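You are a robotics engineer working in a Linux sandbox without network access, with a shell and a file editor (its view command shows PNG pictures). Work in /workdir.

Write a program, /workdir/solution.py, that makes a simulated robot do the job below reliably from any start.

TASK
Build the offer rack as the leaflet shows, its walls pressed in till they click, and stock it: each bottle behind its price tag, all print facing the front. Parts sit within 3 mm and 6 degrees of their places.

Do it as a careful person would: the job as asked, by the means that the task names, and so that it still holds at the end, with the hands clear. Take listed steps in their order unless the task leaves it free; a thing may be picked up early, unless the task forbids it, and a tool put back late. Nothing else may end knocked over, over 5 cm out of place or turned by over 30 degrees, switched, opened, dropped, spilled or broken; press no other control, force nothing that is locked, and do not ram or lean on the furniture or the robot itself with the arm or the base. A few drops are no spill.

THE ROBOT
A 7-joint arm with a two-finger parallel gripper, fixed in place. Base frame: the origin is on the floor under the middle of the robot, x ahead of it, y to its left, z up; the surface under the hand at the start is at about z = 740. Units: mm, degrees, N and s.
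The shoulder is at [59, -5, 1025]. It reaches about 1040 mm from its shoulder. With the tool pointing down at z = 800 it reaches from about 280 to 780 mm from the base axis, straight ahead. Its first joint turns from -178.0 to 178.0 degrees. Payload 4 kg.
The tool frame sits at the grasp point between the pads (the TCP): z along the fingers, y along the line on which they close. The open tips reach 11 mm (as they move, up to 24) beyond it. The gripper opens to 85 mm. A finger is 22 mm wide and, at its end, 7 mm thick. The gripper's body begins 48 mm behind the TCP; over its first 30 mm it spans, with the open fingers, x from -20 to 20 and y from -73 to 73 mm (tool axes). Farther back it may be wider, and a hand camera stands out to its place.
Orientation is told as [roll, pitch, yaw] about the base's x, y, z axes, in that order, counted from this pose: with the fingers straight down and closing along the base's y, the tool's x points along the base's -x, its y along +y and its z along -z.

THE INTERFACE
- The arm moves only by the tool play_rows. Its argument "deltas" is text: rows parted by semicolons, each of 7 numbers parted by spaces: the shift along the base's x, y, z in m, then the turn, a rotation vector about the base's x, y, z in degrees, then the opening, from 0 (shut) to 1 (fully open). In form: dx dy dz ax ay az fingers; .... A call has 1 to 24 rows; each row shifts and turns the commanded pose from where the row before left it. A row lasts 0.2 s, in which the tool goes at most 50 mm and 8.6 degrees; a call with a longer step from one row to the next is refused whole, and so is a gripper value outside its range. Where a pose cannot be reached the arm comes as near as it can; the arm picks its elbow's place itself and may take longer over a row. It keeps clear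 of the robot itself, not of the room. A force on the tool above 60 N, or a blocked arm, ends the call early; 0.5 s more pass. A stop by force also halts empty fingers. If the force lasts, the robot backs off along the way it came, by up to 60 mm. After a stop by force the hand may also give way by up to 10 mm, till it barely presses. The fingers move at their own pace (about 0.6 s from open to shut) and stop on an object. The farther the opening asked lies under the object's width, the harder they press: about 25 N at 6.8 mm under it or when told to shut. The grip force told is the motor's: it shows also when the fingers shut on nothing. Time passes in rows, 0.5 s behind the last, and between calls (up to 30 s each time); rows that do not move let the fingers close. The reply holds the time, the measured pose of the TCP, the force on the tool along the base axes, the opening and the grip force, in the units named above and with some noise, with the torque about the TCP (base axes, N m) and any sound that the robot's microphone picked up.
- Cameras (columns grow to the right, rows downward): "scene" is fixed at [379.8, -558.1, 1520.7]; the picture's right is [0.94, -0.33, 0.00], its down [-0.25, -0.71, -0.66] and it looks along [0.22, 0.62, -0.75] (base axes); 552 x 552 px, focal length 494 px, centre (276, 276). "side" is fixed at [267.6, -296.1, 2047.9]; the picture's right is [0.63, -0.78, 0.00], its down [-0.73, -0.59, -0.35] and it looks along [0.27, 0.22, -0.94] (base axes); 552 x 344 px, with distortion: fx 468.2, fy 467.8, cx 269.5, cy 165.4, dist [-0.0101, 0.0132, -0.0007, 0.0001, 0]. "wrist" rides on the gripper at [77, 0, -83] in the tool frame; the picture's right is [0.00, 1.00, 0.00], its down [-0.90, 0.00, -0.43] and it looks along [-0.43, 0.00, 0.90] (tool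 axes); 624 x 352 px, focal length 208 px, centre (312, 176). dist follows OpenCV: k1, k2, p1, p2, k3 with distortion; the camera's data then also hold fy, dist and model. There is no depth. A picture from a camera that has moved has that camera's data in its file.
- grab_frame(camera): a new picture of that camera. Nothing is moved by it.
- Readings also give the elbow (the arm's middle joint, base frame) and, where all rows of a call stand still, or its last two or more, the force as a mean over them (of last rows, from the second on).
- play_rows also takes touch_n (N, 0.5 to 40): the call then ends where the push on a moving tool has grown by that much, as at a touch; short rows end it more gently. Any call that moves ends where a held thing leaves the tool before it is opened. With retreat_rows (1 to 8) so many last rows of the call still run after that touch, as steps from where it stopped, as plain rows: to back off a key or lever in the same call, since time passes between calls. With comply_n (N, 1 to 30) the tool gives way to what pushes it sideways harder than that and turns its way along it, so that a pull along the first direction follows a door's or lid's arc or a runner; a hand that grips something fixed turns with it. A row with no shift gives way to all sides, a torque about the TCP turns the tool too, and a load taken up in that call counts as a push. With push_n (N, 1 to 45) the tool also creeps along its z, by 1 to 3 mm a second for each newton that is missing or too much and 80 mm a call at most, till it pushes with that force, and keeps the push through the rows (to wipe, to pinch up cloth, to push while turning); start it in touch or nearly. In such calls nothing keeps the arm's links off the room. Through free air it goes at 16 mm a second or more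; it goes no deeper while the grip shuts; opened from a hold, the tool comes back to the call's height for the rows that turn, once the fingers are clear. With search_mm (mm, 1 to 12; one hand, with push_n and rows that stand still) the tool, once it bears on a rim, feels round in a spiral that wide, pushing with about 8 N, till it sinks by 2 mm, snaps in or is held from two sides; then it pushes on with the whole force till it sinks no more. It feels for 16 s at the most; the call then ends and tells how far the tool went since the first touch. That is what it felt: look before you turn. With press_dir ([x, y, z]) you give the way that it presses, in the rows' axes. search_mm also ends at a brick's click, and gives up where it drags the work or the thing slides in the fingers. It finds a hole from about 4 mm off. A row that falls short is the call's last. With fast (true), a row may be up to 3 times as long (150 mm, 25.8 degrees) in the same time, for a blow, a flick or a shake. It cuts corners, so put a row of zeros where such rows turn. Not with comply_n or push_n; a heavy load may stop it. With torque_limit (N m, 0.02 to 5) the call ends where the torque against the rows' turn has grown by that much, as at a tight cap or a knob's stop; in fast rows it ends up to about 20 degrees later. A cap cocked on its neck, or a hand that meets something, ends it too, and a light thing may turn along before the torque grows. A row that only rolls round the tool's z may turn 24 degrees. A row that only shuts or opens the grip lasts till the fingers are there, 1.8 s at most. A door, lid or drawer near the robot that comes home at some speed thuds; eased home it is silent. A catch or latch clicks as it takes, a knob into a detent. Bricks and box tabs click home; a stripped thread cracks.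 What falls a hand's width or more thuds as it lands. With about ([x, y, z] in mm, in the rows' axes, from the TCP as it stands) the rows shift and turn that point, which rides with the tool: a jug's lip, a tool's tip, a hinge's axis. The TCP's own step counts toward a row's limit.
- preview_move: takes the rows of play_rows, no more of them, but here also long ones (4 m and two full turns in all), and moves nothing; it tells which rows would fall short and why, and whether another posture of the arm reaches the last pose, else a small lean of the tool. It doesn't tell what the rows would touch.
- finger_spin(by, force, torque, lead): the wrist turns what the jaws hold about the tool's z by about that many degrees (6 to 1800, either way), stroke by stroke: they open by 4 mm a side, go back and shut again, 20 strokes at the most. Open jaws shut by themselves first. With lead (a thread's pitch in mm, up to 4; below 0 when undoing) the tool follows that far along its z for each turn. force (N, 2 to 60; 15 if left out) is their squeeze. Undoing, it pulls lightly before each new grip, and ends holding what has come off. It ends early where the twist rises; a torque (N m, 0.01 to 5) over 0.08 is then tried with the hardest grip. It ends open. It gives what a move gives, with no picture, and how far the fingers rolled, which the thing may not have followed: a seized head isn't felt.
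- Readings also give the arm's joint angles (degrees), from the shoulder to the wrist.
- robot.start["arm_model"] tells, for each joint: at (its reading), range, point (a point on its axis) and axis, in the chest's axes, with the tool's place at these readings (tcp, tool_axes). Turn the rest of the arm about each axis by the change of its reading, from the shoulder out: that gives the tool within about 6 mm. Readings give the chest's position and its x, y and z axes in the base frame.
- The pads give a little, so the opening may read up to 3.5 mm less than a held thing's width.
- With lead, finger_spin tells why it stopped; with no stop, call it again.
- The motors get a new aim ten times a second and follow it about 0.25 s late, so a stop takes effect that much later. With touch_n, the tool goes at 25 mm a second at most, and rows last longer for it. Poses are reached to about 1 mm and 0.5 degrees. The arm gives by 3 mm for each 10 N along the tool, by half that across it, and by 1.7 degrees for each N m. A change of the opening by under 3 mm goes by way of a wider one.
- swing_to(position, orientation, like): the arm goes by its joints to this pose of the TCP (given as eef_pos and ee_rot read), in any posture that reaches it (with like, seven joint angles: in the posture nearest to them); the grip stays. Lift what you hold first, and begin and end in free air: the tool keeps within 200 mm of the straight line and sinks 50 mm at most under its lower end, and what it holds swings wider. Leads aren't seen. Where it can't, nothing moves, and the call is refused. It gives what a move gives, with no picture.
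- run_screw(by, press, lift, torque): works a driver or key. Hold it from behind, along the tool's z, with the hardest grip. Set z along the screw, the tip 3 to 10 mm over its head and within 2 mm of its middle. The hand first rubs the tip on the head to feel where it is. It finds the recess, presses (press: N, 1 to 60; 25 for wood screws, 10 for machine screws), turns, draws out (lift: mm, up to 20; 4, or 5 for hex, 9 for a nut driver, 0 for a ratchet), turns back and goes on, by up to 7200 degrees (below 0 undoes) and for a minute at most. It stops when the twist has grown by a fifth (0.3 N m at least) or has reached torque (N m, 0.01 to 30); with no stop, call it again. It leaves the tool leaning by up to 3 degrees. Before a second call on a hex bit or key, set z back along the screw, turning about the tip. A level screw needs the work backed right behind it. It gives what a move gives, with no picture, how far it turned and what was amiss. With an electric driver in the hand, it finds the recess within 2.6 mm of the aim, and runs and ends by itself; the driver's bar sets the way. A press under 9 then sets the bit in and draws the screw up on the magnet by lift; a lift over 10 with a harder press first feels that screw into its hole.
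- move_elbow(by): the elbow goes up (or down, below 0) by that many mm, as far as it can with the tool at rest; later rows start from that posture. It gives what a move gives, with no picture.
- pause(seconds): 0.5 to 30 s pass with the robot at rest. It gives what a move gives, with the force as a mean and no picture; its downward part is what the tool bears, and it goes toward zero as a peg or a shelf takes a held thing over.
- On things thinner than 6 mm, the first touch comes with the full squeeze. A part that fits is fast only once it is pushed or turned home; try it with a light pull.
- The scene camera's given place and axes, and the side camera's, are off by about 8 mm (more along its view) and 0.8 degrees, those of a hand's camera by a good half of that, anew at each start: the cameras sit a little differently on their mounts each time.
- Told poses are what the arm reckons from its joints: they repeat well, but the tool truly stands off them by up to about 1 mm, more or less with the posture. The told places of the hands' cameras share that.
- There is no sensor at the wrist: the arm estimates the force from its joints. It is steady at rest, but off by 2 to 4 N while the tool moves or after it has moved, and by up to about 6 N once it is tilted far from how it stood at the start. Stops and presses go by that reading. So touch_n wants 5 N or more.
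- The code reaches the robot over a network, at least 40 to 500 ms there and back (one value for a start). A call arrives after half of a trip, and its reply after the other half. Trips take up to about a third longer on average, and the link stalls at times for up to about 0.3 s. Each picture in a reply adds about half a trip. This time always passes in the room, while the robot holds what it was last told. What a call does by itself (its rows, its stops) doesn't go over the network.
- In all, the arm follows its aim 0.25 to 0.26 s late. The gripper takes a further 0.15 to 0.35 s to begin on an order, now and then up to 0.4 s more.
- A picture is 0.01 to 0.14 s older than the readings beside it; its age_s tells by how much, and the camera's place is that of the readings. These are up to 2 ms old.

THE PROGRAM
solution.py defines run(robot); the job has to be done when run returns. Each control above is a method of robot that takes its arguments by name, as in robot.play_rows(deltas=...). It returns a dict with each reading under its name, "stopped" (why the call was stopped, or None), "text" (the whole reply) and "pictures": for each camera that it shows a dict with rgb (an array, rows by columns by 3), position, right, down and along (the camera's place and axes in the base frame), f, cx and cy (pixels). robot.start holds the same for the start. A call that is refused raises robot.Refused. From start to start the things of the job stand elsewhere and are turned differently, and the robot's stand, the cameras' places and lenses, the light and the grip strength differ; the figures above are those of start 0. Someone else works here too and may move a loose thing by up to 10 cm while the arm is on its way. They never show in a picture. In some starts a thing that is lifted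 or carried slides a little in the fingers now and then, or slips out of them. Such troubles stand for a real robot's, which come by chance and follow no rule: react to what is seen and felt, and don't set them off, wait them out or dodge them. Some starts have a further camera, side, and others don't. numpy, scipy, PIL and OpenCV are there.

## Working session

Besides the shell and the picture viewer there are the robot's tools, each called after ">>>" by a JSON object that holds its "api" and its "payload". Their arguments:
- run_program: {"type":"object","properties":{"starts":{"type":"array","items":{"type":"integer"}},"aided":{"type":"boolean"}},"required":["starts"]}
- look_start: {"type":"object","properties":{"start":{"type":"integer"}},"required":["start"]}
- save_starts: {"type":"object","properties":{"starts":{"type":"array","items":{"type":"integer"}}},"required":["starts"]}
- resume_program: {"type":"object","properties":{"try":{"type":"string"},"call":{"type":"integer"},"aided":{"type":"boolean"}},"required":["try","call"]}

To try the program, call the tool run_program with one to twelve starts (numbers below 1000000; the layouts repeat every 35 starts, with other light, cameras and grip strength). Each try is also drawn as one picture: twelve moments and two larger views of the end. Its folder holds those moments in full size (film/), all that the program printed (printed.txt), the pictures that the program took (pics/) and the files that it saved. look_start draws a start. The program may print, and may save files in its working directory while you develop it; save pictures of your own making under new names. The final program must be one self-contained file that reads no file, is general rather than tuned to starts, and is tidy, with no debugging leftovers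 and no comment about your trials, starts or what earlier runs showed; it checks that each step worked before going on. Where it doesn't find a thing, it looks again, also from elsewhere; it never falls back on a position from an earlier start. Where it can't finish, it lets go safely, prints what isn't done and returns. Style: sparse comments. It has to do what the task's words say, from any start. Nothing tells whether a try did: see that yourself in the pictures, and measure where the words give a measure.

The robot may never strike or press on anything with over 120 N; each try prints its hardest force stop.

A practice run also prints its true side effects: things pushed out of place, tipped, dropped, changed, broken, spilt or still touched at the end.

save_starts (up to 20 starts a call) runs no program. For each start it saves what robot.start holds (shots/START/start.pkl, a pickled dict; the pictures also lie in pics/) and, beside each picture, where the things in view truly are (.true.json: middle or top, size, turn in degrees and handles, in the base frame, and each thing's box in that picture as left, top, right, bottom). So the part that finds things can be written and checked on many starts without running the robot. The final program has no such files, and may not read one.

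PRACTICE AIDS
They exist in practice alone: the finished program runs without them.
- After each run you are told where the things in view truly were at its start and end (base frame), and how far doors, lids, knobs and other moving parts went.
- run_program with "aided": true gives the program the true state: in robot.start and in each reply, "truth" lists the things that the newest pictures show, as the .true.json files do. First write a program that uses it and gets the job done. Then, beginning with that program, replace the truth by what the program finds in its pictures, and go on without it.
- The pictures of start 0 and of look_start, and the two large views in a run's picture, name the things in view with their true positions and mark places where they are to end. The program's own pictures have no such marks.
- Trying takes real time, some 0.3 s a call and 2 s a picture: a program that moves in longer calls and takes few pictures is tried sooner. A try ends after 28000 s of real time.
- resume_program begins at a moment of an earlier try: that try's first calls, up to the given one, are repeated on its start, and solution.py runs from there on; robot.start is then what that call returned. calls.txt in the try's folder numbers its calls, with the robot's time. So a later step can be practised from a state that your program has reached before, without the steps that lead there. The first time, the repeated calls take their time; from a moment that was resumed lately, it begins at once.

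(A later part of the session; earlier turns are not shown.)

```bash
cd /workdir; cat src/d1_view.py src/d2_fit.py
```

```text
# ---------------------------------------------------------------- pictures

# Each paint's shades: share, then mean and spread of log red/green, blue/green and brightness against wood.
PALETTE = (
    (WOOD, 1.0, (0.00, 0.00, 0.00), (0.03, 0.035, 0.12)),
    (WOOD, 0.1, (0.01, -0.01, -0.35), (0.035, 0.045, 0.22)),
    (FLOOR, 1.0, (0.29, -0.37, -1.20), (0.07, 0.13, 0.28)),
    (WHITE, 0.7, (-0.19, 0.25, 0.42), (0.035, 0.045, 0.22)),
    (WHITE, 0.1, (-0.19, 0.24, -0.13), (0.04, 0.05, 0.31)),
    (WHITE, 0.2, (-0.13, 0.17, -0.03), (0.04, 0.04, 0.23)),
    (RED, 0.5, (0.33, 0.13, -0.36), (0.17, 0.07, 0.24)),
    (RED, 0.3, (0.33, -0.04, -0.92), (0.10, 0.11, 0.24)),
    (RED, 0.3, (0.85, 0.06, -0.85), (0.22, 0.13, 0.32)),
    (BLUE, 0.8, (-0.39, 0.33, -0.01), (0.05, 0.05, 0.28)),
    (BLUE, 0.2, (-0.30, 0.26, -0.18), (0.05, 0.05, 0.28)),
    (DARK, 0.8, (-0.19, 0.28, -0.74), (0.04, 0.05, 0.25)),
    (DARK, 0.3, (-0.10, 0.16, -0.90), (0.04, 0.06, 0.32)),
    (DARK, 0.2, (-0.16, 0.22, -1.60), (0.07, 0.08, 0.35)),
    (PURPLE, 0.5, (0.12, 0.60, -0.79), (0.06, 0.16, 0.24)),
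    (PURPLE, 0.3, (-0.02, 0.52, -0.24), (0.06, 0.14, 0.30)),
    (PURPLE, 0.3, (0.10, 0.91, -0.16), (0.06, 0.12, 0.16)),
    (YELLOW, 0.3, (-0.08, -0.47, -0.24), (0.05, 0.23, 0.24)),
    (YELLOW, 0.8, (0.00, -0.95, -0.70), (0.06, 0.33, 0.24)),
)
GLARING_WOOD = (WOOD, 2.0, (-0.05, 0.08, 0.06), (0.04, 0.05, 0.15))


def log_colour(rgb):
    red, green, blue = np.log(cv2.GaussianBlur(rgb.astype(np.float32), (0, 0), 0.7) + 10).transpose(2, 0, 1)
    return np.dstack([red - green, blue - green, (red + green + blue) / 3])


def wood_colour(colour, usable, tint):
    """The colour that the table's wood has, or would have, at each pixel."""
    small = colour[::8, ::8]
    lit = usable * np.clip((small[..., 2] - 3.7) / 0.5, 0, 1)
    around = wood = usual = np.r_[tint, 4.8]
    for _ in range(4):
        weight = lit * np.exp(-(((small - around)[..., :2] / (0.04, 0.05)) ** 2).sum(2) / 2)
        wood = (np.tensordot(weight, small, 2) + 20 * usual) / (weight.sum() + 20)
        near = cv2.GaussianBlur(np.dstack([small * weight[..., None], weight]), (0, 0), 4)
        around = (near[..., :3] + 0.03 * wood) / (near[..., 3:] + 0.03)
    return cv2.resize(around.astype(np.float32), colour.shape[1::-1])


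def paint_odds(colour, glare):
    """How likely each pixel is to show each paint."""
    odds = np.zeros((OTHER + 1, *glare.shape), np.float32)
    odds[OTHER] = 0.3
    channels = np.ascontiguousarray(colour.transpose(2, 0, 1))
    for shade in (*PALETTE, GLARING_WOOD):
        paint, share, mean, spread = shade
        off = sum(((channel - m) / s) ** 2 for channel, m, s in zip(channels, mean, spread))
        density = np.exp(-np.minimum(off, 60) / 2) * np.float32(share / np.prod(spread))
        odds[paint] += density * glare if shade is GLARING_WOOD else density
    return odds / odds.sum(0)


class View:
    """One picture of the wrist camera."""

    def __init__(self, picture, tool, gap, tint, mount):
        self.rgb, self.tool, self.gap = np.asarray(picture["rgb"])[..., :3], tool, gap
        u, _, vt = np.linalg.svd(np.array([picture["right"], picture["down"], picture["along"]]).T)
        self.told = Pose(np.array(picture["position"], float), u @ vt)
        self.focal, self.centre = picture["f"], np.array([picture["cx"], picture["cy"]]) - 0.5
        self.size = np.array(self.rgb.shape[1::-1])
        grid = np.mgrid[0.5:self.size[1]:2, 0.5:self.size[0]:2][::-1].transpose(1, 2, 0)
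        self.rays = np.dstack([(grid - self.centre) / self.focal, np.ones(grid.shape[:2])])
        self.remount(mount)
        colour, rays = log_colour(self.rgb), unit(self.rays @ self.told.R.T)
        glare = np.exp(-(rays[..., :2] ** 2).sum(2) / 0.04)
        usable = (self.open[::2, ::2] * (rays[..., 2] < -0.2) * (1 - glare) ** 2)[::4, ::4]
        if tint is None:
            ground = (self.told.p + rays * (TABLE - self.told.p[2]) / np.minimum(rays[..., 2:], -0.1))[::4, ::4]
            middle = np.hypot(*(ground[..., :2] - (520, 120)).transpose(2, 0, 1)) < 230
            tint = np.median(colour[::8, ::8][middle & (usable > 0.5)], 0)[:2]
        self.tint = tint
        self.odds = paint_odds(colour - wood_colour(colour, usable, tint), cv2.resize(glare, self.size))
        self.channels = self.rgb.astype(np.float32)

    def remount(self, mount):
        """Take this as the camera's true pose against its told one (None: not yet known)."""
        self.camera = self.told @ (mount or HERE)
        self.layers = {}
        slack = 1.0 if mount else 4.0
        hand = np.zeros(self.rgb.shape[:2], np.uint8)
        for (low, high), side in product(hand_boxes(self.gap)[:4], (1, -1)):
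            corners = np.array(list(product(*zip(low - slack, high + slack)))) * (1, side, 1)
            pixels, _ = self.project(self.tool.apply(corners))
            cv2.fillConvexPoly(hand, cv2.convexHull(pixels.round().astype(np.int32)), 1)
        self.open = np.pad(hand[1:-1, 1:-1] == 0, 1)

    def project(self, points, camera=None):
        seen = (camera or self.camera).local(points)
        return seen[..., :2] / np.maximum(seen[..., 2:], 5) * self.focal + self.centre, seen[..., 2]

    def index(self, pixels, depth):
        """Row and column of each pixel, and whether it is in the picture and clear of the hand."""
        column, row = (np.clip(pixels[..., k] + 0.5, 0, self.size[k] - 1).astype(int) for k in (0, 1))
        return row, column, self.open[row, column] & (depth > 20)

    def sample(self, image, pixels):
        where = pixels.reshape(len(pixels), -1, 2).astype(np.float32)
        values = cv2.remap(image, where, None, cv2.INTER_LINEAR, borderMode=cv2.BORDER_REPLICATE)
        return values.reshape(pixels.shape[:-1] + image.shape[2:])

    def layer(self, shape, pose):
        """The window that a thing covers, with its depth and paint there, at half size."""
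        if (shape, pose) not in self.layers:
            pixels, ahead = self.project(pose.apply(shape.corners))
            low, high = (np.clip(corner / 2, 0, self.size // 2).astype(int) for corner in (pixels.min(0), pixels.max(0) + 2))
            window = slice(low[1], high[1] * (ahead.max() > 0)), slice(low[0], high[0])
            eye = pose.inverse() @ self.camera
            rays = self.rays[window].reshape(-1, 3) @ eye.R.T
            depth = np.min([solid.hit(eye.p, rays) for solid in shape.solids], 0)
            paint = shape.paint(eye.p + np.minimum(depth, 1e4)[:, None] * rays)
            size = self.rays[window].shape[:2]
            self.layers[shape, pose] = window, depth.reshape(size), paint.reshape(size)
        return self.layers[shape, pose]

    def render(self, things):
        """Depth, paint and index of the nearest thing at each pixel, at half size."""
        depth = np.full(self.rays.shape[:2], np.inf, np.float32)
        paint, owner = np.full((2, *depth.shape), -1, np.int8)
        for k, thing in enumerate(things):
            window, own_depth, own_paint = self.layer(thing.shape, thing.pose)
            nearer = own_depth < depth[window]
            depth[window][nearer], paint[window][nearer], owner[window][nearer] = own_depth[nearer], own_paint[nearer], k
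        return depth, paint, owner


# ---------------------------------------------------------------- fitting shapes to pictures

SHIFT_AND_TURN = np.array([1, 1, 1, 1.5, 1.5, 1.5])
RANDOM = np.random.default_rng(0)


class Backdrop:
    """A view together with what the known things already account for in it."""

    def __init__(self, view, known):
        self.view = view
        self.depth, self.paint, _ = view.render(known)

    @cached_property
    def sight(self):
        """How deep the view is clear at each pixel."""
        return (cv2.resize(self.depth, self.view.size, interpolation=cv2.INTER_NEAREST) * np.where(self.view.open, 1, -1)).ravel() + 3

    @cached_property
    def known(self):
        """For each paint, the pixels at and around known things of that paint."""
        wide = [cv2.dilate(np.uint8(self.paint == paint), np.ones((3, 3))) for paint in range(OTHER + 1)]
        return np.repeat(np.repeat(np.array(wide, bool), 2, 1), 2, 2)

    @cached_property
    def gain(self):
        """What each pixel says for a new thing of each paint."""
        return np.minimum(self.view.odds - 0.35, np.float32(1) - self.known * np.float32(0.95)).ravel()

    def weigh(self, patches, p, R):
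        """For each pose and patch: the area in sight, and the pixel's number."""
        view, (points, areas, _) = self.view, patches
        lens = np.r_[np.c_[view.focal * np.eye(2), view.centre + 0.5], [UP]] @ view.camera.R.T
        to_picture = np.concatenate([lens @ R, ((p - view.camera.p) @ lens.T)[..., None]], 2).astype(np.float32)
        column, row, depth = to_picture.transpose(1, 0, 2) @ np.c_[points, np.ones(len(points))].T.astype(np.float32)
        eye = np.einsum("pi,pij->pj", view.camera.p - p, R)
        eye = np.c_[eye, -np.ones(len(p))] / np.linalg.norm(eye - points.mean(0), axis=1)[:, None]
        facing = eye.astype(np.float32) @ np.c_[areas, dot(areas, points)].T.astype(np.float32)
        depth = np.maximum(depth, 0.1)
        column, row = (np.clip(a / depth, 0, size - 1).astype(np.int32) for a, size in zip((column, row), view.size.tolist()))
        pixel = row * int(view.size[0]) + column
        return np.maximum(facing, 0) * (self.sight.take(pixel) > depth), pixel

    def score(self, patches, p, R):
        """The area that shows the right paint, less that which shows another."""
        area, pixel = self.weigh(patches, p, R)
        return np.einsum("ps,ps->p", area, self.gain.take(pixel + (patches[2] * len(self.sight)).astype(np.int32)))

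    def tally(self, thing):
        """The thing's area in sight against another paint, and how much of that shows its own, and bare wood."""
        patches, view = thing.shape.patches, self.view
        area, pixel = (a[0] for a in self.weigh(patches, thing.pose.p[None], thing.pose.R[None]))
        row, column = np.divmod(pixel, view.size[0])
        behind, odds = self.paint[row // 2, column // 2], view.odds[:, row, column]
        shadow = np.where((behind > WOOD) & (patches[2] != DARK), odds[DARK], 0)
        area = area * ~self.known[patches[2], row, column]
        return np.array([area @ (1 - shadow), area @ odds[patches[2], np.arange(len(row))], area @ odds[WOOD]])


def search(patches, backdrops, poses, freedom, spreads, middle, axes=np.eye(3)):
    """Improve on the best of the poses by ever smaller random steps about their point `middle`."""
    p, R = poses.p.reshape(-1, 3), poses.R.reshape(-1, 3, 3)
    for k, spread in enumerate((*spreads, 0)):
        share = 70 if len(p) > 400 else 200 if spread else len(patches[0])
        few = [part[:share] for part in patches]
        scores = sum(backdrop.score(few, p, R) for backdrop in backdrops) * len(patches[0]) / len(few[0])
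        order = np.argsort(-scores)
        if not spread:
            return scores[order[0]], Pose(p[order[0]], R[order[0]])
        kept = order[:max(3, 16 >> k)]
        pick = np.resize(kept, 200 if freedom.all() else 110)
        steps = RANDOM.normal(size=(len(pick), 6)) * spread * freedom * SHIFT_AND_TURN @ np.kron(np.eye(2), axes.T)
        steps[:len(kept)] = 0
        turned = Rotation.from_rotvec(steps[:, 3:], degrees=True).as_matrix() @ R[pick]
        p, R = p[pick] + steps[:, :3] + (R[pick] - turned) @ middle, turned


class Outline:
    """The edges of a thing that a view can show, with their pixels and outward normals."""

    def __init__(self, backdrop, thing):
        view, shape, pose = backdrop.view, thing.shape, thing.pose
        points, along, a, b = shape.edges
        eye = pose.inverse() @ view.camera
        to_eye = unit(eye.p - points)
        face_a, face_b = dot(a, to_eye), dot(b, to_eye)
        rim = face_a * face_b < 0
        crease = (np.minimum(face_a, face_b) > 0.12) & (abs(dot(a, b) - 0.85) > 0.149) & shape.creases_show
        pixels, depth = view.project(pose.apply(points))
        tangent = view.project(pose.apply(points + along))[0] - pixels
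        normal = unit(tangent)[:, ::-1] * (1, -1)
        outward = view.project(pose.apply(points + unit(a + b)))[0] - pixels
        normal *= np.where(dot(normal, outward) < 0, -1, 1)[:, None]
        keep = (rim | crease) & (abs(dot(along, to_eye)) < 0.96)
        for offset in (-3, 3):
            row, column, clear = view.index(pixels + offset * normal, depth)
            keep &= clear & (backdrop.depth[row // 2, column // 2] > depth - 5)
        paint = shape.paint(points - 0.3 * np.where((face_a > face_b)[:, None], b, a))
        keep &= ~rim | (backdrop.paint[row // 2, column // 2] != paint)
        k = np.flatnonzero(keep)
        rays = np.c_[(pixels[k] + 1.5 * normal[k] * rim[k, None] - view.centre) / view.focal, np.ones(len(k))] @ eye.R.T
        own = np.min([solid.hit(eye.p, rays) for solid in shape.solids], 0)
        k = k[np.where(rim[k], np.isinf(own), own > depth[k] - 2)]
        self.view, self.points, self.rim, self.paint = view, pose.apply(points[k]), rim[k], paint[k]
        self.pixels, self.depth, self.normal = pixels[k], depth[k], normal[k]
        self.behind = backdrop.paint[row[k] // 2, column[k] // 2]
        self.length = np.minimum(np.linalg.norm(tangent[k], axis=1) * shape.edge_step / 3, 1)

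    def leak(self):
        """Just outside the outline: how far each pixel is from what should lie behind the thing."""
        row, column, _ = self.view.index(self.pixels + 3 * self.normal, self.depth)
        odds, k = self.view.odds[:, row, column], np.arange(len(row))
        shadow = odds[DARK] * (self.behind != DARK) * (self.paint != DARK)
        behind = odds[self.behind, k] + (odds[WOOD] + shadow) * (self.behind != WOOD)
        return np.where(self.behind < 0, odds[self.paint, k], 1 - behind)[self.rim]

    def own_paint(self, offsets):
        where = self.pixels[:, None] + offsets[:, None] * self.normal[:, None]
        row, column, _ = self.view.index(where, self.depth[:, None])
        return self.view.odds[self.paint[:, None], row, column]

    def match(self, reach):
        """How far outward each edge lies in the picture, and how sure that is."""
        offsets = np.arange(-reach - 2, reach + 2.1, 0.5)
        line = self.pixels[:, None] + offsets[:, None] * self.normal[:, None]
        aside = self.normal[:, None, ::-1] * (1, -1)
        profile = sum(self.view.sample(self.view.channels, line + k * aside) for k in (-1, 0, 1)) / 3
        slope = np.linalg.norm(gaussian_filter1d(profile, 1.3, axis=1, order=1), axis=2)
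        strength = slope / (slope + 0.05 * profile.mean((1, 2))[:, None] + 1)
        drop = np.clip(self.own_paint(offsets - 1.5) - self.own_paint(offsets + 2), 0, 1)
        strength *= np.where(self.rim[:, None], 0.15 + 0.85 * drop, 0.8 * (reach < 3.5))
        peak = (slope > np.roll(slope, 1, 1)) & (slope >= np.roll(slope, -1, 1)) & (abs(offsets) <= reach)
        strength *= peak
        k, best = np.arange(len(slope)), np.argmax(strength * np.exp(-(offsets / reach) ** 2 * 0.7), 1).clip(1, len(offsets) - 2)
        before, at, after = (slope[k, best + i] for i in (-1, 0, 1))
        return offsets[best] + np.clip(0.25 * (before - after) / (before - 2 * at + after - 1e-6), -0.3, 0.3), strength[k, best] ** 2 * self.length

    def leverage(self, pivot):
        """Pixels outward for each mm of shift and each degree of turn about the pivot."""
        view = self.view
        inward = -dot(self.normal, self.pixels - view.centre)
        shift = np.c_[self.normal * view.focal, inward] / self.depth[:, None] @ view.camera.R.T
        return np.c_[shift, np.radians(np.cross(self.points - pivot, shift))]


def solve(jacobian, offsets, weights, spread, scale, so_far=0):
    """A robust least-squares step; the whole way from the start is weighed by its spread."""
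    jacobian, drawn = jacobian * spread, so_far / np.where(spread > 0, spread, 1)
    step = np.zeros(len(spread))
    for width in (2 * scale, scale, scale):
        trust = weights / (1 + ((offsets - jacobian @ step) / width) ** 2) / max(scale, 0.7) ** 2
        normal = jacobian.T @ (jacobian * trust[:, None]) + np.eye(len(spread))
        step = np.linalg.solve(normal, jacobian.T @ (trust * offsets) - drawn)
    return step * spread


def about(pivot, step):
    """The motion of a step that turns about the pivot."""
    return Pose(pivot, np.eye(3)).stepped(step) @ Pose(-pivot, np.eye(3))


def refine(views, group, others, spread, reaches=(4, 2.5, 2), axes=np.eye(3), pivot=None):
    """Move the things of a group as one till their edges meet those in the views."""
    pivot = group[0].middle if pivot is None else pivot
    frame, so_far = np.kron(np.eye(2), axes), np.zeros(6)
    for reach in reaches:
        outlines = [Outline(Backdrop(view, [other for other in (*others, *group) if other is not thing]), thing)
                    for view, thing in product(views, group)]
        outlines = [outline for outline in outlines if len(outline.points)]
        if not outlines:
            break
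        offsets, weights = np.hstack([outline.match(reach) for outline in outlines])
        jacobian = np.vstack([outline.leverage(pivot) for outline in outlines]) @ frame
        step = solve(jacobian, offsets, weights, spread, reach / 4, so_far)
        so_far += step
        for thing in group:
            thing.pose = about(pivot, frame @ step) @ thing.pose
    return so_far


def quality(backdrops, thing):
    """Near 1 where the thing's paint fills its outline and ends there, in more than one view."""
    area, right, _ = sum(backdrop.tally(thing) for backdrop in backdrops)
    leak = np.concatenate([Outline(backdrop, thing).leak() for backdrop in backdrops])
    return right / (area + 0.03 * thing.shape.area) - 0.8 * (leak.sum() + 2) / (len(leak) + 4)


def pocket_contrast(backdrops, plinth):
    """How closely the plinth's darker patches agree with its pockets."""
    top = sheet((-71, -81, PLINTH_TOP), (142, 0, 0), (0, 162, 0), 2.5)
    pocket = np.any([(abs(top[:, :2] - (x, y)) < (w / 2, d / 2)).all(1) for x, y, w, d in PLINTH.pockets], 0)
    total = 0
    for backdrop in backdrops:
        view = backdrop.view
        pixels, depth = view.project(plinth.pose.apply(top))
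        row, column, clear = view.index(pixels, depth)
        clear &= view.odds[[WHITE, DARK]][:, row, column].sum(0) > 0.5
        if min(clear[pocket].mean(), clear[~pocket].mean()) > 0.3:
            total -= clear.mean() * np.corrcoef(view.channels[row, column, 1][clear], pocket[clear])[0, 1]
    return total


def read_label(backdrops, bottle, within=180):
    """By what angle, up to `within`, the bottle's label is turned from its pose, and how well it fits then."""
    angles, heights = np.arange(-179, 180, 2.0), np.arange(17.5, 54, 1.5)[:, None]
    outward = rot(2, angles - 90)[:, :, 0]
    points = bottle.pose.apply(Bottle.radius * outward + heights[..., None] * UP)
    model = sum(light * np.clip((b - a) / 4 + 0.5 - abs(angles - (a + b) / 2) / 2, 0, 1) * (low <= heights) * (heights <= high)
                for a, b, low, high, light in bottle.shape.blocks)
    model = gaussian_filter1d(model, 1.2, axis=1, mode="wrap")
    turned = np.array([np.roll(model, k, 1).ravel() for k in range(-90, 90)])
    agree, model_spread, seen_spread = np.zeros(180), np.full(180, 0.5), 0.05
    for backdrop in backdrops:
        view = backdrop.view
        pixels, depth = view.project(points)
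        row, column, clear = view.index(pixels, depth)
        nearest = cv2.erode(backdrop.depth, np.ones((3, 3)))[row // 2, column // 2]
        facing = dot(outward @ bottle.pose.R.T, unit(view.camera.p - points))
        weight = (clear * (nearest > depth - 3) * np.maximum(facing - 0.15, 0) * np.minimum(200 / depth, 1.3) ** 2).ravel()
        if weight.sum() > 10:
            red, green, blue = view.sample(view.channels, pixels).reshape(-1, 3).T + 5
            pale = np.minimum(green / np.maximum(red, blue), 1)
            pale -= pale @ weight / weight.sum()
            agree += turned @ (weight * pale)
            model_spread += turned ** 2 @ weight - (turned @ weight) ** 2 / weight.sum()
            seen_spread += pale ** 2 @ weight
    fit = agree / np.sqrt(model_spread * seen_spread)
    k = (fit - (abs(np.arange(-180, 180, 2)) > within)).argmax()
    before, at, after = fit.take([k - 1, k, k + 1], mode="wrap")
    return 2 * (k - 90) + np.clip((before - after) / (before - 2 * at + after - 1e-9), -1, 1), at
```

```bash
cd /workdir; cat build_true.sh; cat dev/true_world.py; cat dev/fake.py; cat dev/vb.py; cat lib_dev.py; ls dev runs
```

```text
cd /workdir; cat src/a_geometry.py src/b_shapes.py src/c_kin.py src/e_plan.py src/f_arm.py src/g_job.py dev/true_world.py > solution.py; python3 -c "import solution"

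import pickle, time, traceback
KIND={'rack plinth':PLINTH,'red header board':HEADER,'blue front fence':FENCE,'grey divider':DIVIDER,'brown price tag':IRON_TAG,'purple price tag':LUTEIN_TAG,'small iron bottle':IRON,'small lutein bottle':LUTEIN,'leaflet':LEAFLET}
REC=[];LAST={}
def tpose(t):
    p=flat(*t['centre'][:2],t['yaw']+(90 if 'div' in t['name'] else 0),t['centre'][2]-t['size'][2]/2)
    return p@flat(0,-96.5,0,0) if t['name']=='leaflet' else p
class World:
    def __init__(s): s.things=[];s.plinth=None
    @property
    def seated(s): return [t for t in s.things if t.place is not None]
    def part_at(s,place): return next((t for t in s.seated if np.linalg.norm(t.place.p-place.p)<8),None)
    def obstacles(s,*skip): return np.vstack([np.array([[0,0,0.]])]+[t.skin for t in s.things if t not in skip])
    def bare_table(s,m):
        g=np.mgrid[300:900:12,-300:700:12].reshape(2,-1).T
        return g[(g[:,0]>s.x0+m)&(g[:,0]<s.x0+430-m)&(abs(g[:,1]-s.plinth.pose.p[1])<350-m)]
    def move_rack(s,p):
        s.plinth.pose=p
        for t in s.seated: t.pose=p@t.place
    def view(s,pic,tool,gap,part,hold):
        v=dict(pic=pic,tool=(tool.p,tool.R),gap=gap,part=part and part.shape.name,hold=part and (hold.p,hold.R),truth=LAST['truth'],t=LAST['t'])
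        REC.append(v);return v
    def find_all(s,views):
        seen={}
        for v in views:
            for t in v['truth']:
                if t['name'] in KIND and not(t['name']=='leaflet' and t['centre'][1]<-300) and not any(k[0]==t['name'] and np.hypot(k[1]-t['centre'][0],k[2]-t['centre'][1])<15 for k in seen): seen[(t['name'],*t['centre'][:2])]=t
        lying=[t for t in seen.values() if t['tilt']>10]
        if lying: raise SystemError('lying '+str([(t['name'],t['centre'],t['tilt']) for t in lying]))
        old=s.seated
        s.things=[Thing(KIND[t['name']],tpose(t)) for t in seen.values()]
        s.plinth=next(t for t in s.things if t.shape is PLINTH)
        for t in s.things:
            for o in old:
                if o.shape is t.shape and np.linalg.norm((s.plinth.pose@o.place).p-t.pose.p)<6: t.place=o.place
        if not old: s.x0=min(t.pose.p[0] for t in s.things)-40
        return len([t for t in s.things if t.shape is not LEAFLET])==12
    def calibrate(s,views): pass
    def update(s,views,things):
        miss=[]
        for th in things:
            c=[tpose(t) for t in views[-1]['truth']+views[0]['truth'] if KIND.get(t['name']) is th.shape]
            c=min(c,key=lambda p:np.linalg.norm(p.p-th.pose.p),default=None)
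            if c is None or np.linalg.norm(c.p-th.pose.p)>10: miss.append(th);print('moved',th.pose.p,c and c.p);continue
            if th.shape.period==180 and abs(wrap(c.yaw-th.pose.yaw))>90: c=c@HALF_TURN
            if th is s.plinth: s.move_rack(c)
            else: th.pose=c
        return miss
    def hold_seen(s,v,part,hold):
        exp=Pose(*v['tool'])@hold.inverse();mid=exp.apply(part.shape.height/2*UP)
        c=[t for t in v['truth'] if KIND.get(t['name']) is part.shape]
        t=min(c,key=lambda t:np.linalg.norm(t['centre']-mid),default=None)
        if t:
            d=(t['centre']-mid)@exp.R
            if np.linalg.norm(d)>2.5 or t['tilt']>1: print('in hand',part.shape.name,d.round(1),'tilt',t['tilt'],'yaw',round(wrap(tpose(t).yaw-exp.yaw,part.shape.period)))
            return Pose(hold.p-d*(1,0,1),hold.R)
        return hold
class Spy:
    def __init__(s,r): s.r=r;s.start=r.start;s.Refused=r.Refused;s.log=open('log.txt','w')
    def __getattr__(s,n):
        def f(**k):
            try: r=getattr(s.r,n)(**k)
            except s.r.Refused as e: s.log.write(f'{n} REFUSED {e}\n');raise
            if 'truth' in r and n=='grab_frame': LAST['truth']=r['truth']
            if 't' in r:
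                LAST['t']=r['t']
                who='<'.join(fr.name for fr in traceback.extract_stack()[::-1][2:6])
                s.log.write(f"{r['t']} {n[:5]} {who} { {a:b for a,b in k.items() if a not in('deltas','position','orientation','like','press_dir')} } {r['eef_pos']} {r['ee_rot']} F{r['force']} g{r['finger_gap']}/{r['grasp_force']} q{np.round(r['joint angles']).astype(int).tolist()} {r.get('heard','')} {(r['stopped'] or '')[:90]}\n");s.log.flush()
            return r
        return f
def run(robot):
    t0=time.time();job=Job(Spy(robot))
    try: job.run()
    except Exception as e: print('ERR',repr(e)[:400],[f.name for f in traceback.extract_tb(e.__traceback__)])
    pickle.dump(REC,open('rec.pkl','wb'))
    print('seated',len(job.world.seated),'real',round(time.time()-t0),'cpu',round(time.process_time()),'pics',len(REC))
"""Kinematic stand-in: runs Job over the saved layouts without the simulator."""
import sys,time,pickle,traceback; sys.path.insert(0,'/workdir')
import lib_dev
src=''.join(open(f'/workdir/src/{n}.py').read() for n in('a_geometry','b_shapes','c_kin','e_plan','f_arm','g_job'))
exec(src)
KIND={'rack plinth':PLINTH,'red header board':HEADER,'blue front fence':FENCE,'grey divider':DIVIDER,'brown price tag':IRON_TAG,'purple price tag':LUTEIN_TAG,'small iron bottle':IRON,'small lutein bottle':LUTEIN,'leaflet':LEAFLET}
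def tpose(t):
    p=flat(*t['centre'][:2],t['yaw']+(90 if 'div' in t['name'] else 0),TABLE)
    return p@flat(0,-96.5,0,0) if t['name']=='leaflet' else p
class World:
    def __init__(s): s.things=[];s.plinth=None
    def load(s,T):
        s.things=[Thing(KIND[t['name']],tpose(t)) for t in T if t['name'] in KIND]
        s.plinth=next(t for t in s.things if t.shape is PLINTH);s.x0=min(t.pose.p[0] for t in s.things)-40;s.y0=s.plinth.pose.p[1]
    @property
    def seated(s): return [t for t in s.things if t.place is not None]
    def part_at(s,place): return next((t for t in s.seated if np.linalg.norm(t.place.p-place.p)<8),None)
    def obstacles(s,*skip): return np.vstack([np.array([[0,0,0.]])]+[t.skin for t in s.things if t not in skip])
    def bare_table(s,m):
        g=np.mgrid[300:900:12,-300:700:12].reshape(2,-1).T
        return g[(g[:,0]>s.x0+m)&(g[:,0]<s.x0+430-m)&(abs(g[:,1]-s.y0)<350-m)]
    def move_rack(s,p):
        s.plinth.pose=p
        for t in s.seated: t.pose=p@t.place
    def view(s,*a): return None
    def find_all(s,views):
        if not s.things: s.load(s.T)
        return True
    def calibrate(s,views): pass
    def update(s,views,things): return []
    def hold_seen(s,v,part,hold): return hold
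class Robot:
    class Refused(Exception): pass
    def __init__(s,st):
        s.start=st;s.q=np.array(st['joint angles'],float);s.pose=Arm(s).pose;s.gap=85;s.t=0;s.pics=0;s.width=0;s.high=[]
    def rep(s):
        return {'eef_pos':s.pose.p,'ee_rot':Rotation.from_matrix(s.pose.R@TOOL_DOWN).as_euler('xyz',degrees=True),'joint angles':s.q,'finger_gap':max(s.gap,s.width),'stopped':None,'force':[0,0,0],'heard':'snap'}
    def play_rows(s,deltas,**k):
        for r in deltas.split(';'):
            v=np.array(r.split(),float);s.pose=s.pose.stepped(np.r_[v[:3]*1000,v[3:6]]);s.gap=v[6]*85;s.t+=.2
            if not np.isfinite(postures(s.pose)[1].min()): s.bad=getattr(s,'bad',0)+1
            else: s.q=nearest_posture(s.pose,s.q)
        s.t+=.8
        return s.rep()
    def swing_to(s,position,orientation,like):
        s.pose=Pose(np.array(position),Rotation.from_euler('xyz',orientation,degrees=True).as_matrix()@TOOL_DOWN);s.t+=1+abs(np.array(like)-s.q).max()/20;s.q=np.array(like)
        return s.rep()
    def grab_frame(s,camera): s.pics+=1;return {'pictures':{'wrist':None}}
def sim(i,verbose=False):
    r=Robot(lib_dev.start(i));job=Job(r);job.world.T=lib_dev.truth(i)
    oc=job.close_on
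    def close_on(part,hold): r.width=part.shape.width;oc(part,hold)
    job.close_on=close_on
    job.set_down=job.insert=lambda goal: job.arm.go(goal)
    oh=job.arm.holding;job.arm.holding=lambda w: True
    og=job.let_go
    def let_go(p,g): r.width=0;og(p,g)
    job.let_go=let_go
    t0=time.time()
    try: job.run()
    except Exception as e: traceback.print_exc()
    return job,r,time.time()-t0
if __name__=='__main__':
    for i in map(int,sys.argv[1:]) if sys.argv[1:] else range(35):
        job,r,dt=sim(i)
        print(i,'seated',len(job.world.seated),'t',round(r.t),'pics',r.pics,'bad',getattr(r,'bad',0),'cpu',round(dt,1),flush=True)
import sys,os,time; sys.path.insert(0,'/workdir')
from lib_dev import *
for n in('a_geometry','b_shapes','c_kin','e_plan','d1_view','d2_fit','d3_world'):
    f=f'/workdir/src/{n}.py'
    if os.path.exists(f): exec(compile(open(f).read(),f,'exec'))
np.set_printoptions(suppress=True,linewidth=170,precision=2)
KIND={'rack plinth':PLINTH,'red header board':HEADER,'blue front fence':FENCE,'grey divider':DIVIDER,'brown price tag':IRON_TAG,'purple price tag':LUTEIN_TAG,'small iron bottle':IRON,'small lutein bottle':LUTEIN,'leaflet':LEAFLET}
def tpose(t):
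    p=flat(*t['centre'][:2],t['yaw']+(90 if 'div' in t['name'] else 0),round(t['centre'][2]-t['size'][2]/2+.4))
    return p@flat(0,-96.5,0,0) if t['name']=='leaflet' else p
CAL=pickle.load(open('/workdir/dev/cal.pkl','rb'))
RUNS=list(CAL)
def mkview(v,run,tint=None,cal=True): return View(v['pic'],Pose(*v['tool']),v['gap'],tint,HERE.stepped(CAL[run]) if cal else None)
def tthings(v): return [Thing(KIND[t['name']],tpose(t)) for t in v['truth'] if t['name'] in KIND and t['tilt']<3]
COL=np.array([(200,160,110),(70,35,10),(255,255,255),(230,20,20),(80,200,255),(70,70,80),(150,50,230),(255,230,0),(0,200,0),(0,0,0)],'u1')

def wview(w,v): return w.view(v['pic'],Pose(*v['tool']),v['gap'])
def alltruth(vs):
    out={}
    for v in vs:
        for t in v['truth']:
            if t['name'] in KIND and not any(k[0]==t['name'] and np.hypot(k[1]-t['centre'][0],k[2]-t['centre'][1])<15 for k in out): out[(t['name'],*t['centre'][:2])]=t
    return list(out.values())
def overlay(V,things,extra=None):
    d,p,o=V.render(things);im=(255*(V.rgb/255)**.6).astype('u1');o2=np.kron(o,np.ones((2,2),'i1'))
    im[cv2.morphologyEx((o2+1).astype('u1'),cv2.MORPH_GRADIENT,np.ones((2,2)))>0]=(0,255,0)
    if extra is not None:
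        u,z=V.project(extra);r,c,ok=V.index(u,z);im[r[ok],c[ok]]=(255,0,255)
    return im
def compare(w,T):
    out=[]
    for t in T:
        s=KIND[t['name']];c=[x for x in w.things if x.shape is s]
        x=min(c,key=lambda x:np.linalg.norm(x.middle-t['centre']),default=None)
        if x is None: out.append(f"{t['name']} NONE");continue
        if s is LEAFLET: e=np.linalg.norm(x.pose.p-tpose(t).p)
        else: e=np.linalg.norm(x.middle-t['centre'])
        tilt=np.degrees(np.arccos(np.clip(x.pose.R[2,2],-1,1)));dy=wrap(x.pose.yaw-tpose(t).yaw,s.period if t['tilt']<5 else 180)
        if e>4.5 or abs(dy)>6 or abs(tilt-t['tilt'])>4: out.append(f"{t['name']} e{e:.0f} yaw{dy:.0f} tilt{tilt:.0f}/{t['tilt']}")
    return out
import pickle, json, glob, numpy as np, cv2
def start(i): return pickle.load(open(f'/workdir/shots/{i}/start.pkl','rb'))
def truth(i):
    out={}
    for f in glob.glob(f'/workdir/shots/{i}/pics/*.true.json'):
        for t in json.load(open(f))['things']:
            out[(t['name'],tuple(t['centre']))]=t
    return sorted(out.values(), key=lambda t:t['name'])
def sheet(ims,path,cols=2,scale=1.0,labels=None,gamma=1.0):
    out=[]
    for k,im in enumerate(ims):
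        im=np.ascontiguousarray(im)
        if gamma!=1: im=(255*(im/255.)**gamma).astype(np.uint8)
        if scale!=1: im=cv2.resize(im,None,fx=scale,fy=scale,interpolation=cv2.INTER_CUBIC if scale>1 else cv2.INTER_AREA)
        im=im.copy()
        cv2.putText(im,str(labels[k] if labels else k),(4,20),0,.7,(0,255,0),2); out.append(im)
    h=max(o.shape[0] for o in out);w=max(o.shape[1] for o in out)
    out=[np.pad(o,((0,h-o.shape[0]),(0,w-o.shape[1]),(0,0))) for o in out]
    while len(out)%cols: out.append(out[0]*0)
    cv2.imwrite(path,np.vstack([np.hstack(out[i:i+cols]) for i in range(0,len(out),cols)])[...,::-1])
def rec(run): return pickle.load(open(f'/workdir/runs/{run}/rec.pkl','rb'))
montage=sheet
dev:
cal.pkl
exp_base.py
exp_rake.py
exp_right.py
fake.py
grip.py
labels.pkl
leaf.py
measure.py
measure2.py
p1.py
p2.py
pix.npz
slips.py
study.py
true_world.py
v0.py
v1.py
v10.py
v11.py
v12.py
v12s.py
v13.py
v2.py
v3.py
v4.py
v5.py
v6.py
v7.py
v8.py
v9.py
vb.py

runs:
002_start1
004_start0
005_start0
006_start0
007_start0
008_start2
008_start21
008_start26
008_start27
008_start3
008_start7
009_start0
009_start19
009_start24
010_start101
010_start102
010_start103
010_start104
010_start105
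010_start106
010_start107
010_start108
010_start109
010_start110
010_start111
010_start112
011_start13
011_start2
011_start23
011_start31
011_start4
011_start5
011_start6
011_start9
012_start16
012_start23
012_start31
012_start33
012_start4
012_start6
```

```bash
cd /workdir; cat dev/exp_right.py | head -90; sed -n 1,200p runs/010_start101/log.txt | cut -c1-230 | sed -n 18,75p
```

```text
def lying_angle(shape):
    w=shape.foot[1]
    return -np.degrees(np.arctan2((w-shape.thick)/2,shape.height-FOOT))
def find_true(job,shape,near):
    v=job.look()
    c=[t for t in v['truth'] if KIND.get(t['name']) is shape]
    return min(c,key=lambda t:np.hypot(t['centre'][0]-near[0],t['centre'][1]-near[1]),default=None)
def foot_holds(shape):
    x0=min(shape.foot[0]/2+2,36)
    for side,x,flip,skew in product((1,-1),(x0,-x0),(0,180),SKEW):
        R=rot(2,skew)@rot(0,-90*side)@rot(2,flip)@TOOL_DOWN
        tip=np.array([x,side*(shape.thick/2+11*abs(np.sin(np.radians(skew)))),FOOT/2])
        yield Pose(tip-tip_reach(FOOT)*R[:,2],R),x
SKEW=(0,)
def right(job,part):
    arm,w,shape=job.arm,job.world,part.shape
    ob=w.obstacles(part);best=(np.inf,)
    for hold,x in foot_holds(shape):
        tool=part.pose@hold
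        if tool.R[2,2]>-0.7: continue
        c=strain(tool.raised(4),24,ob)
        if not np.isfinite(c): continue
        for b in [t for t in w.things if isinstance(t.shape,Bottle)]:
            near=nearby(w.obstacles(part,b),b.pose)
            for yaw in range(0,360,20):
                rest=flat(*b.pose.p[:2],yaw,TABLE+85)@flat(np.sign(x)*(36-abs(x)),0,0,0)
                t=rest@hold
                cc=c+posture(t,t.raised(30),t.shifted(-40*t.R[:,2]))[0]
                if cc<best[0]:
                    cl=hand_clearance(t,20,near)
                    cc+=12*max(0,1-cl/24)**2 if cl>4 else np.inf
                    if t.p[1]-330*t.R[1,2]<w.plinth.pose.p[1]-400: cc+=5
                    if cc<best[0]: best=(cc,hold,rest,b)
    c,hold,rest,b=best
    tool=part.pose@hold
    job.open_hand(24);job.travel(tool.raised(HOVER),tool);arm.go(tool.raised(15))
    left=arm.lower(tool.raised(-5),5)-5
    arm.grip(0);g=arm.opening
    arm.part,arm.hold=part,hold
    shape.width,old=FOOT,shape.width
    try:
        arm.rise(HOVER)
        t=find_true(job,shape,tool.p);m1=f"lifted tilt {t and t['tilt']} gap {g} {arm.opening}"
        goal=rest@hold
        job.travel(goal.raised(30),goal)
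        t=find_true(job,shape,rest.p);m2=f"over {t and t['tilt']} {t and rest.local(np.array(t['centre'])).round()-(0,0,30+shape.height/2)}"
        l2=arm.lower(goal.raised(-8),5)-8
        arm.part=None;arm.grip(22)
        arm.slide(arm.aim.shifted(-40*arm.aim.R[:,2]),6)
    finally: shape.width=old
    t=find_true(job,shape,rest.p)
    print(f"c {c:.1f} left {left:.1f} {m1} {m2} l2 {l2:.1f} => {t and t['tilt']} {t and rest.local(np.array(t['centre'])).round()-(0,0,shape.height/2)}")
    part.pose=tpose(t) if t and t['tilt']<5 else None
def run(robot):
    job=Job(Spy(robot));arm,w=job.arm,job.world
    k=int(round(robot.start['eef_pos'][0]*10+robot.start['eef_pos'][1]*10))
    job.survey()
    shape=PICK[k%len(PICK)]
    part=min((t for t in w.things if t.shape is shape),key=lambda t:abs(np.hypot(*t.pose.p[:2])-520))
    g=w.bare_table(0);r=np.hypot(*g.T);g=g[(r>430)&(r<690)]
    tree=cKDTree(w.obstacles(part)[:,:2]);best=(0,)
    L=shape.height
    for s in g[::2]:
        for yaw in range(0,360,30):
            f=flat(*s,yaw);pts=f.apply(sheet((-shape.length/2,-L-5,0),(shape.length,0,0),(0,L+60,0),25))
            if pts[:,0].min()<w.x0+15: continue
            c=tree.query(pts[:,:2])[0].min()
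            if c>best[0] and np.isfinite(posture(f@Pose(np.array([0,15,40.]),rot(0,-30)@rot(2,90)@TOOL_DOWN))[0]) and np.isfinite(posture(f@Pose(np.array([0,0,L]),rot(2,0)@TOOL_DOWN))[0]): best=(c,f)
    f=best[1];print(shape.name,'room',round(best[0]))
    m=best_move(shape,part,[f,f@HALF_TURN],w.obstacles(part),w.obstacles(part))
    job.open_hand(m.pick.gap);job.travel(m.pick.entry.raised(HOVER),m.pick.closing);arm.lower(m.pick.entry);arm.slide(m.pick.closing,6)
    job.close_on(part,m.pick.hold)
    w.hold_seen=lambda v,p,h:h
    job.stand(m.goal)
    w.things.remove(part)
    here=f
    global SKEW
    for trial in ((0,),(20,-20)):
        SKEW=trial
        job.open_hand(0)
        R=rot(0,-10)@rot(2,90)@TOOL_DOWN
        push=lambda y:here@Pose(np.array([0,y,L+10]),R)
        w.things.append(Thing(shape,here));job.travel(push(40).raised(30));w.things.pop()
        arm.go(push(40));arm.slide(push(-12),5);arm.go(push(30).raised(90))
        t=find_true(job,shape,here.p)
        if t is None or t['tilt']<60: print('not lying',t);break
        yaw=here.yaw+wrap(tpose(t).yaw-here.yaw,180)
        R=rot(2,yaw)@rot(0,t['tilt'])
        part.pose=Pose(np.array(t['centre'])-R[:,2]*L/2,R);w.things.append(part)
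71.2 play_ still<grip<close_on<take {} [594.3, 454.1, 926.9] [-0.2, 15.9, -90.9] F[-0.5, 0.9, 1.7] g2.8/23.3 q[34, 54, -2, 45, -12, 72, 57]  
72.8 play_ slide<rise<close_on<take {} [594.2, 453.5, 968.9] [-0.2, 15.9, -90.9] F[-1.2, 1.5, -1.3] g2.8/23.5 q[34, 53, -2, 40, -12, 79, 56]  
74.3 play_ slide<go<travel<travel {} [593.8, 453.8, 1043.6] [-0.1, 15.9, -90.9] F[0.5, 1.8, -0.2] g2.8/23.1 q[34, 54, -2, 22, -11, 94, 52]  
83.8 swing swing<travel<travel<put {} [426.3, 180.9, 1056.8] [0.0, 16.3, 105.1] F[-0.4, 0.8, 0.6] g2.8/22.9 q[37, 18, 0, 86, 15, 83, -115]  
85.3 play_ slide<go<travel<travel {} [427.1, 180.8, 980.8] [-0.1, 15.9, 105.0] F[-1.1, -0.4, 2.0] g2.8/23.1 q[37, 21, 0, 95, 16, 70, -118]  
86.7 play_ slide<go<put<install {} [427.1, 180.9, 981.2] [-0.1, 15.9, 105.0] F[-1.0, 0.0, 0.5] g2.8/22.6 q[37, 21, 0, 95, 16, 71, -118]  
89.1 play_ slide<lower<insert<put {'touch_n': 7} [426.4, 180.9, 952.4] [-0.1, 15.9, 105.1] F[-0.3, 0.9, 0.8] g2.8/22.9 q[37, 23, 0, 98, 16, 66, -120]  
91.2 play_ slide<lower<insert<put {'touch_n': 7} [427.1, 180.0, 938.9] [-0.1, 15.9, 105.0] F[2.0, 0.9, 0.4] g2.8/23.0 q[37, 24, 0, 100, 16, 64, -120] snap stopped in row 5: the force on the tool changed by as much as was asked; th
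92.7 play_ still<grip<let_go<put {} [426.3, 180.4, 939.8] [-0.1, 15.9, 105.0] F[-0.4, 0.4, 0.9] g14.0/0.1 q[37, 24, 0, 100, 16, 64, -120]  
94.3 play_ slide<rise<let_go<put {} [426.2, 180.5, 982.2] [-0.2, 15.9, 105.0] F[-1.7, 0.7, 0.1] g14.0/0.0 q[37, 21, 0, 95, 16, 70, -118]  
95.7 play_ slide<go<travel<travel {} [488.0, 221.1, 1020.7] [0.0, 15.9, 105.0] F[-1.2, 0.3, 1.1] g14.0/0.0 q[37, 29, 1, 75, 14, 82, -114]  
98.0 play_ slide<go<travel<travel {} [352.4, 184.7, 1020.9] [-0.2, 15.9, 105.1] F[-0.4, 0.7, 1.4] g14.0/0.1 q[44, 12, -1, 100, 15, 76, -124]  
100.1 play_ still<grip<open_hand<take {} [353.0, 184.6, 1020.8] [-0.1, 15.9, 105.0] F[-0.3, 0.4, 1.4] g60.3/0.1 q[43, 12, -1, 100, 14, 76, -124]  
109.6 swing swing<travel<travel<views_from {} [433.1, 401.3, 947.1] [-0.2, 0.0, -87.1] F[-0.7, 0.6, 1.8] g60.3/0.1 q[46, 37, -2, 73, 1, 71, 45]  
111.1 play_ slide<go<travel<travel {} [433.4, 401.8, 870.8] [-0.3, 0.0, -87.2] F[-1.7, -0.2, 1.1] g60.3/0.0 q[46, 42, -2, 79, 2, 60, 45]  
113.2 play_ slide<go<travel<travel {} [573.4, 408.2, 870.3] [-0.4, 0.1, -87.2] F[-2.9, 0.3, 1.6] g60.3/0.1 q[37, 57, -3, 47, 2, 76, 54]  
115.2 play_ still<grip<open_hand<take {} [573.1, 407.9, 870.8] [-0.2, 0.0, -87.2] F[-1.6, 0.9, 0.8] g22.4/0.0 q[37, 57, -3, 47, 2, 76, 54]  
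116.7 play_ slide<go<travel<travel {} [503.1, 405.1, 827.9] [0.2, -0.1, -87.1] F[-0.1, 0.3, 0.5] g22.4/0.1 q[42, 51, -1, 68, 1, 61, 50]  
120.1 play_ slide<lower<take<install {'touch_n': 10} [502.7, 405.2, 786.0] [0.0, -0.1, -87.1] F[-0.4, 0.6, 1.1] g22.4/0.1 q[42, 54, -1, 70, 1, 56, 50]  
121.5 play_ still<grip<close_on<take {} [502.7, 405.2, 786.2] [0.0, -0.1, -87.1] F[-1.4, 1.5, 1.4] g10.4/0.1 q[42, 54, -1, 70, 1, 56, 50]  
122.9 play_ still<grip<close_on<take {} [502.7, 405.2, 786.1] [0.0, -0.1, -87.1] F[-1.5, 1.6, 1.4] g2.8/22.6 q[42, 54, -1, 70, 1, 56, 50]  
124.6 play_ slide<rise<close_on<take {} [503.2, 405.1, 828.3] [0.0, -0.1, -87.1] F[-0.2, 0.3, 0.2] g2.8/23.2 q[42, 51, -2, 68, 2, 61, 50]  
126.1 play_ slide<go<travel<travel {} [503.7, 405.0, 903.8] [0.0, -0.2, -87.1] F[-1.9, 0.6, -0.4] g2.8/22.7 q[41, 46, -2, 63, 2, 71, 50]  
134.5 swing swing<travel<travel<put {} [535.5, 205.8, 915.3] [-0.2, -0.1, 105.2] F[-1.6, 1.7, 0.9] g2.8/22.6 q[25, 34, 2, 83, -2, 62, -97]  
135.9 play_ slide<go<travel<travel {} [535.8, 205.5, 840.3] [-0.2, -0.1, 105.2] F[-0.3, 0.2, 1.3] g2.8/22.5 q[24, 40, 1, 88, -1, 51, -97]  
137.5 play_ slide<go<put<install {} [535.2, 205.5, 839.8] [-0.1, -0.1, 105.2] F[-0.9, 0.0, 1.9] g2.8/23.3 q[24, 40, 1, 88, -1, 51, -97]  
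139.8 play_ slide<lower<insert<put {'touch_n': 7} [535.6, 204.8, 812.4] [-0.1, -0.1, 105.2] F[-1.5, 1.2, 2.3] g2.8/23.0 q[24, 43, 1, 90, -1, 47, -97]  
142.0 play_ slide<lower<insert<put {'touch_n': 7} [535.6, 205.2, 798.1] [-0.1, -0.1, 105.2] F[-0.4, 0.7, 1.8] g2.8/23.2 q[24, 44, 1, 90, -1, 46, -97] snap stopped in row 5: the force on the tool changed by as much as was asked; th
143.8 play_ still<grip<let_go<put {} [535.6, 205.2, 798.1] [-0.1, -0.1, 105.2] F[0.0, 1.0, 1.8] g14.0/0.1 q[24, 44, 1, 90, -1, 46, -97]  
145.4 play_ slide<rise<let_go<put {} [535.7, 204.8, 841.1] [-0.2, -0.1, 105.2] F[-0.8, -0.1, 0.3] g14.0/0.1 q[24, 40, 2, 88, -2, 51, -97]  
146.6 play_ slide<go<travel<travel {} [522.3, 205.1, 884.0] [-0.2, -0.1, 105.2] F[-1.9, 0.8, 0.6] g14.0/0.1 q[25, 35, 2, 88, -2, 56, -97]  
148.5 play_ slide<go<travel<travel {} [603.3, 222.8, 882.9] [0.1, -0.1, 105.2] F[-2.3, 0.2, 1.7] g14.0/0.2 q[23, 45, 3, 68, -2, 66, -96]  
150.8 play_ still<grip<open_hand<take {} [602.9, 223.0, 883.3] [-0.1, -0.1, 105.2] F[-1.8, -0.8, 0.5] g60.8/0.0 q[24, 45, 3, 69, -2, 66, -96]  
155.7 swing swing<travel<travel<views_from {} [546.8, 245.0, 879.6] [-0.1, -15.9, -176.3] F[-1.4, 1.2, 0.8] g60.8/0.1 q[23, 52, -2, 59, -4, 84, -19]  
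157.8 play_ slide<go<travel<travel {} [536.2, 384.8, 879.1] [0.2, -15.9, -175.8] F[-1.4, 0.7, 0.5] g60.8/0.0 q[34, 62, -2, 36, -6, 96, -31]  
159.8 play_ still<grip<open_hand<take {} [536.4, 384.5, 879.4] [-0.1, -15.9, -175.8] F[-1.4, 0.9, 1.8] g21.6/0.1 q[34, 62, -2, 36, -6, 96, -31]  
161.3 play_ slide<go<travel<travel {} [517.9, 313.0, 840.0] [-0.2, -15.9, -175.8] F[-0.9, 0.1, 1.9] g21.6/0.1 q[29, 55, -2, 60, -5, 80, -25]  
164.7 play_ slide<lower<take<install {'touch_n': 10} [518.1, 313.3, 798.3] [-0.1, -15.9, -175.8] F[-0.8, 0.7, 3.2] g21.6/0.1 q[29, 58, -2, 62, -5, 75, -24]  
166.1 play_ still<grip<close_on<take {} [518.1, 313.3, 798.2] [-0.1, -15.9, -175.8] F[-0.8, 0.7, 2.6] g10.8/0.0 q[29, 58, -2, 62, -5, 75, -24]  
167.5 play_ still<grip<close_on<take {} [518.1, 313.3, 798.1] [-0.1, -15.9, -175.8] F[-0.4, 1.5, 2.0] g4.1/24.4 q[29, 58, -2, 62, -5, 75, -24]  
169.1 play_ slide<rise<close_on<take {} [518.2, 313.2, 840.3] [-0.1, -15.9, -175.8] F[-1.9, 0.3, -0.5] g4.1/24.3 q[29, 55, -2, 60, -5, 80, -25]  
170.6 play_ slide<go<travel<travel {} [518.3, 313.4, 915.7] [-0.1, -15.9, -175.8] F[-1.5, 0.8, 0.3] g4.1/24.0 q[29, 51, -2, 54, -5, 90, -26]  
172.5 swing swing<travel<travel<put {} [506.8, 198.0, 943.9] [0.0, -16.3, -165.1] F[-0.4, 1.5, 0.7] g4.1/24.4 q[22, 41, -1, 68, -1, 88, -8]  
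174.0 play_ slide<go<travel<travel {} [507.1, 198.1, 868.8] [-0.1, -15.9, -165.0] F[-1.6, 0.8, 2.0] g4.1/23.8 q[22, 45, -2, 74, -1, 76, -7]  
175.5 play_ slide<go<put<install {} [487.3, 192.9, 869.6] [-0.1, -15.8, -165.0] F[-0.4, 1.8, 0.4] g4.1/24.1 q[22, 43, -2, 79, -1, 74, -8]  
178.7 play_ slide<lower<insert<put {'touch_n': 7} [486.8, 192.6, 824.2] [-0.1, -16.0, -165.0] F[-1.1, 0.0, 1.0] g4.1/24.3 q[22, 46, -2, 82, -1, 68, -8]  
180.7 play_ slide<lower<insert<put {'touch_n': 7} [486.7, 191.9, 810.3] [-0.1, -15.9, -165.0] F[-1.1, 0.7, 2.7] g4.1/23.6 q[22, 48, -2, 82, -1, 66, -7] snap stopped in row 5: the force on the tool changed by as much as was asked; 
182.1 play_ still<grip<let_go<put {} [486.7, 192.6, 810.4] [-0.1, -15.9, -165.0] F[-2.3, 1.5, 2.5] g14.0/0.1 q[22, 48, -2, 82, -1, 66, -8]  
183.7 play_ slide<rise<let_go<put {} [487.0, 192.3, 852.9] [-0.1, -15.8, -165.0] F[-0.7, 0.9, 1.3] g14.0/0.1 q[22, 44, -2, 80, -1, 71, -8]  
185.2 play_ slide<go<travel<travel {} [491.6, 265.8, 892.3] [0.1, -15.9, -165.0] F[-0.6, -1.2, 1.9] g14.0/0.2 q[28, 46, -2, 68, -2, 81, -14]  
187.2 play_ slide<go<travel<travel {} [526.8, 130.5, 892.0] [-0.3, -15.9, -165.0] F[-1.3, 2.3, 1.6] g14.0/0.1 q[15, 43, -1, 73, 0, 79, -1]  
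189.7 play_ still<grip<open_hand<take {} [526.9, 130.9, 892.3] [-0.1, -15.9, -165.0] F[-1.8, 2.0, 1.8] g60.3/0.1 q[15, 43, -1, 73, 0, 79, -1]  
193.4 swing swing<travel<travel<views_from {} [468.7, 438.7, 879.4] [-0.1, -16.1, 163.1] F[-1.3, 0.2, 1.1] g60.3/0.0 q[40, 54, 1, 53, -15, 82, -53]  
195.3 play_ slide<go<travel<travel {} [472.4, 525.4, 879.1] [0.1, -16.0, 163.1] F[-1.3, -0.1, 1.2] g60.3/0.1 q[46, 68, 2, 24, -16, 96, -62]  
197.4 play_ still<grip<open_hand<take {} [472.5, 525.3, 879.3] [-0.1, -16.1, 163.1] F[-1.4, 1.6, 1.7] g22.4/0.1 q[46, 68, 2, 24, -16, 96, -62]  
198.6 play_ slide<go<travel<travel {} [466.9, 511.8, 839.8] [-0.1, -16.1, 163.1] F[-1.5, 0.1, 1.9] g22.4/0.0 q[45, 65, 1, 37, -15, 86, -59]  
202.1 play_ slide<lower<take<install {'touch_n': 10} [466.9, 511.7, 797.5] [0.0, -16.1, 163.0] F[-1.2, 1.3, 2.1] g22.4/0.1 q[45, 68, 1, 39, -16, 81, -58]  
203.5 play_ still<grip<close_on<take {} [467.0, 511.7, 797.9] [-0.1, -16.1, 163.1] F[-0.9, 1.9, 2.1] g10.4/0.0 q[45, 67, 1, 39, -16, 81, -58]  
```

```bash
cd /workdir; cat runs/*/log.txt | grep -v REFUSED | sed -E 's/.*q\[[^]]*\]//' | sed -E 's/[0-9]+(\.[0-9]+)?/N/g' | sort | uniq -c | sort -rn | head -20; grep -h REFUSED runs/*/log.txt | sed -E 's/[0-9]+(\.[0-9]+)?/N/g' | sort | uniq -c | sort -rn | head; cat runs/010_start10[1-4]/printed.txt | head -50
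```

```text
   4173   
    122   stopped in row N: the force on the tool changed by as much as was asked; the commanded pos
     39  snap stopped in row N: the force on the tool changed by as much as was asked; the commanded pos
     23   stopped in row N: the force on the tool changed by as much as was asked; the commanded po
     18  snap stopped in row N: it sank and bears again, or is held from two sides; the commanded pose i
      7  snap 
      6   stopped in row N: it sank and bears again, or is held from two sides; the commanded pose i
      3   stopped in row N: the held thing left the tool; the commanded pose is now the measured one
      2  thud the held thing left the tool; the commanded pose is now the measured one
      2  thud 
     41 swing_to REFUSED it found no way there; nothing moved
seated 11 real 514 cpu 15 pics 76
seated 11 real 573 cpu 14 pics 76
the fingers missed the lutein bottle
seated 11 real 599 cpu 16 pics 85
in hand header board [-1.2 -0.2 -8. ] tilt 1 yaw 0
the header board did not go home
in hand header board [-4.6  0.2  0.5] tilt 5 yaw 0
in hand divider [  2.1   0.3 -10.9] tilt 3 yaw 0
seated 11 real 691 cpu 15 pics 87
```

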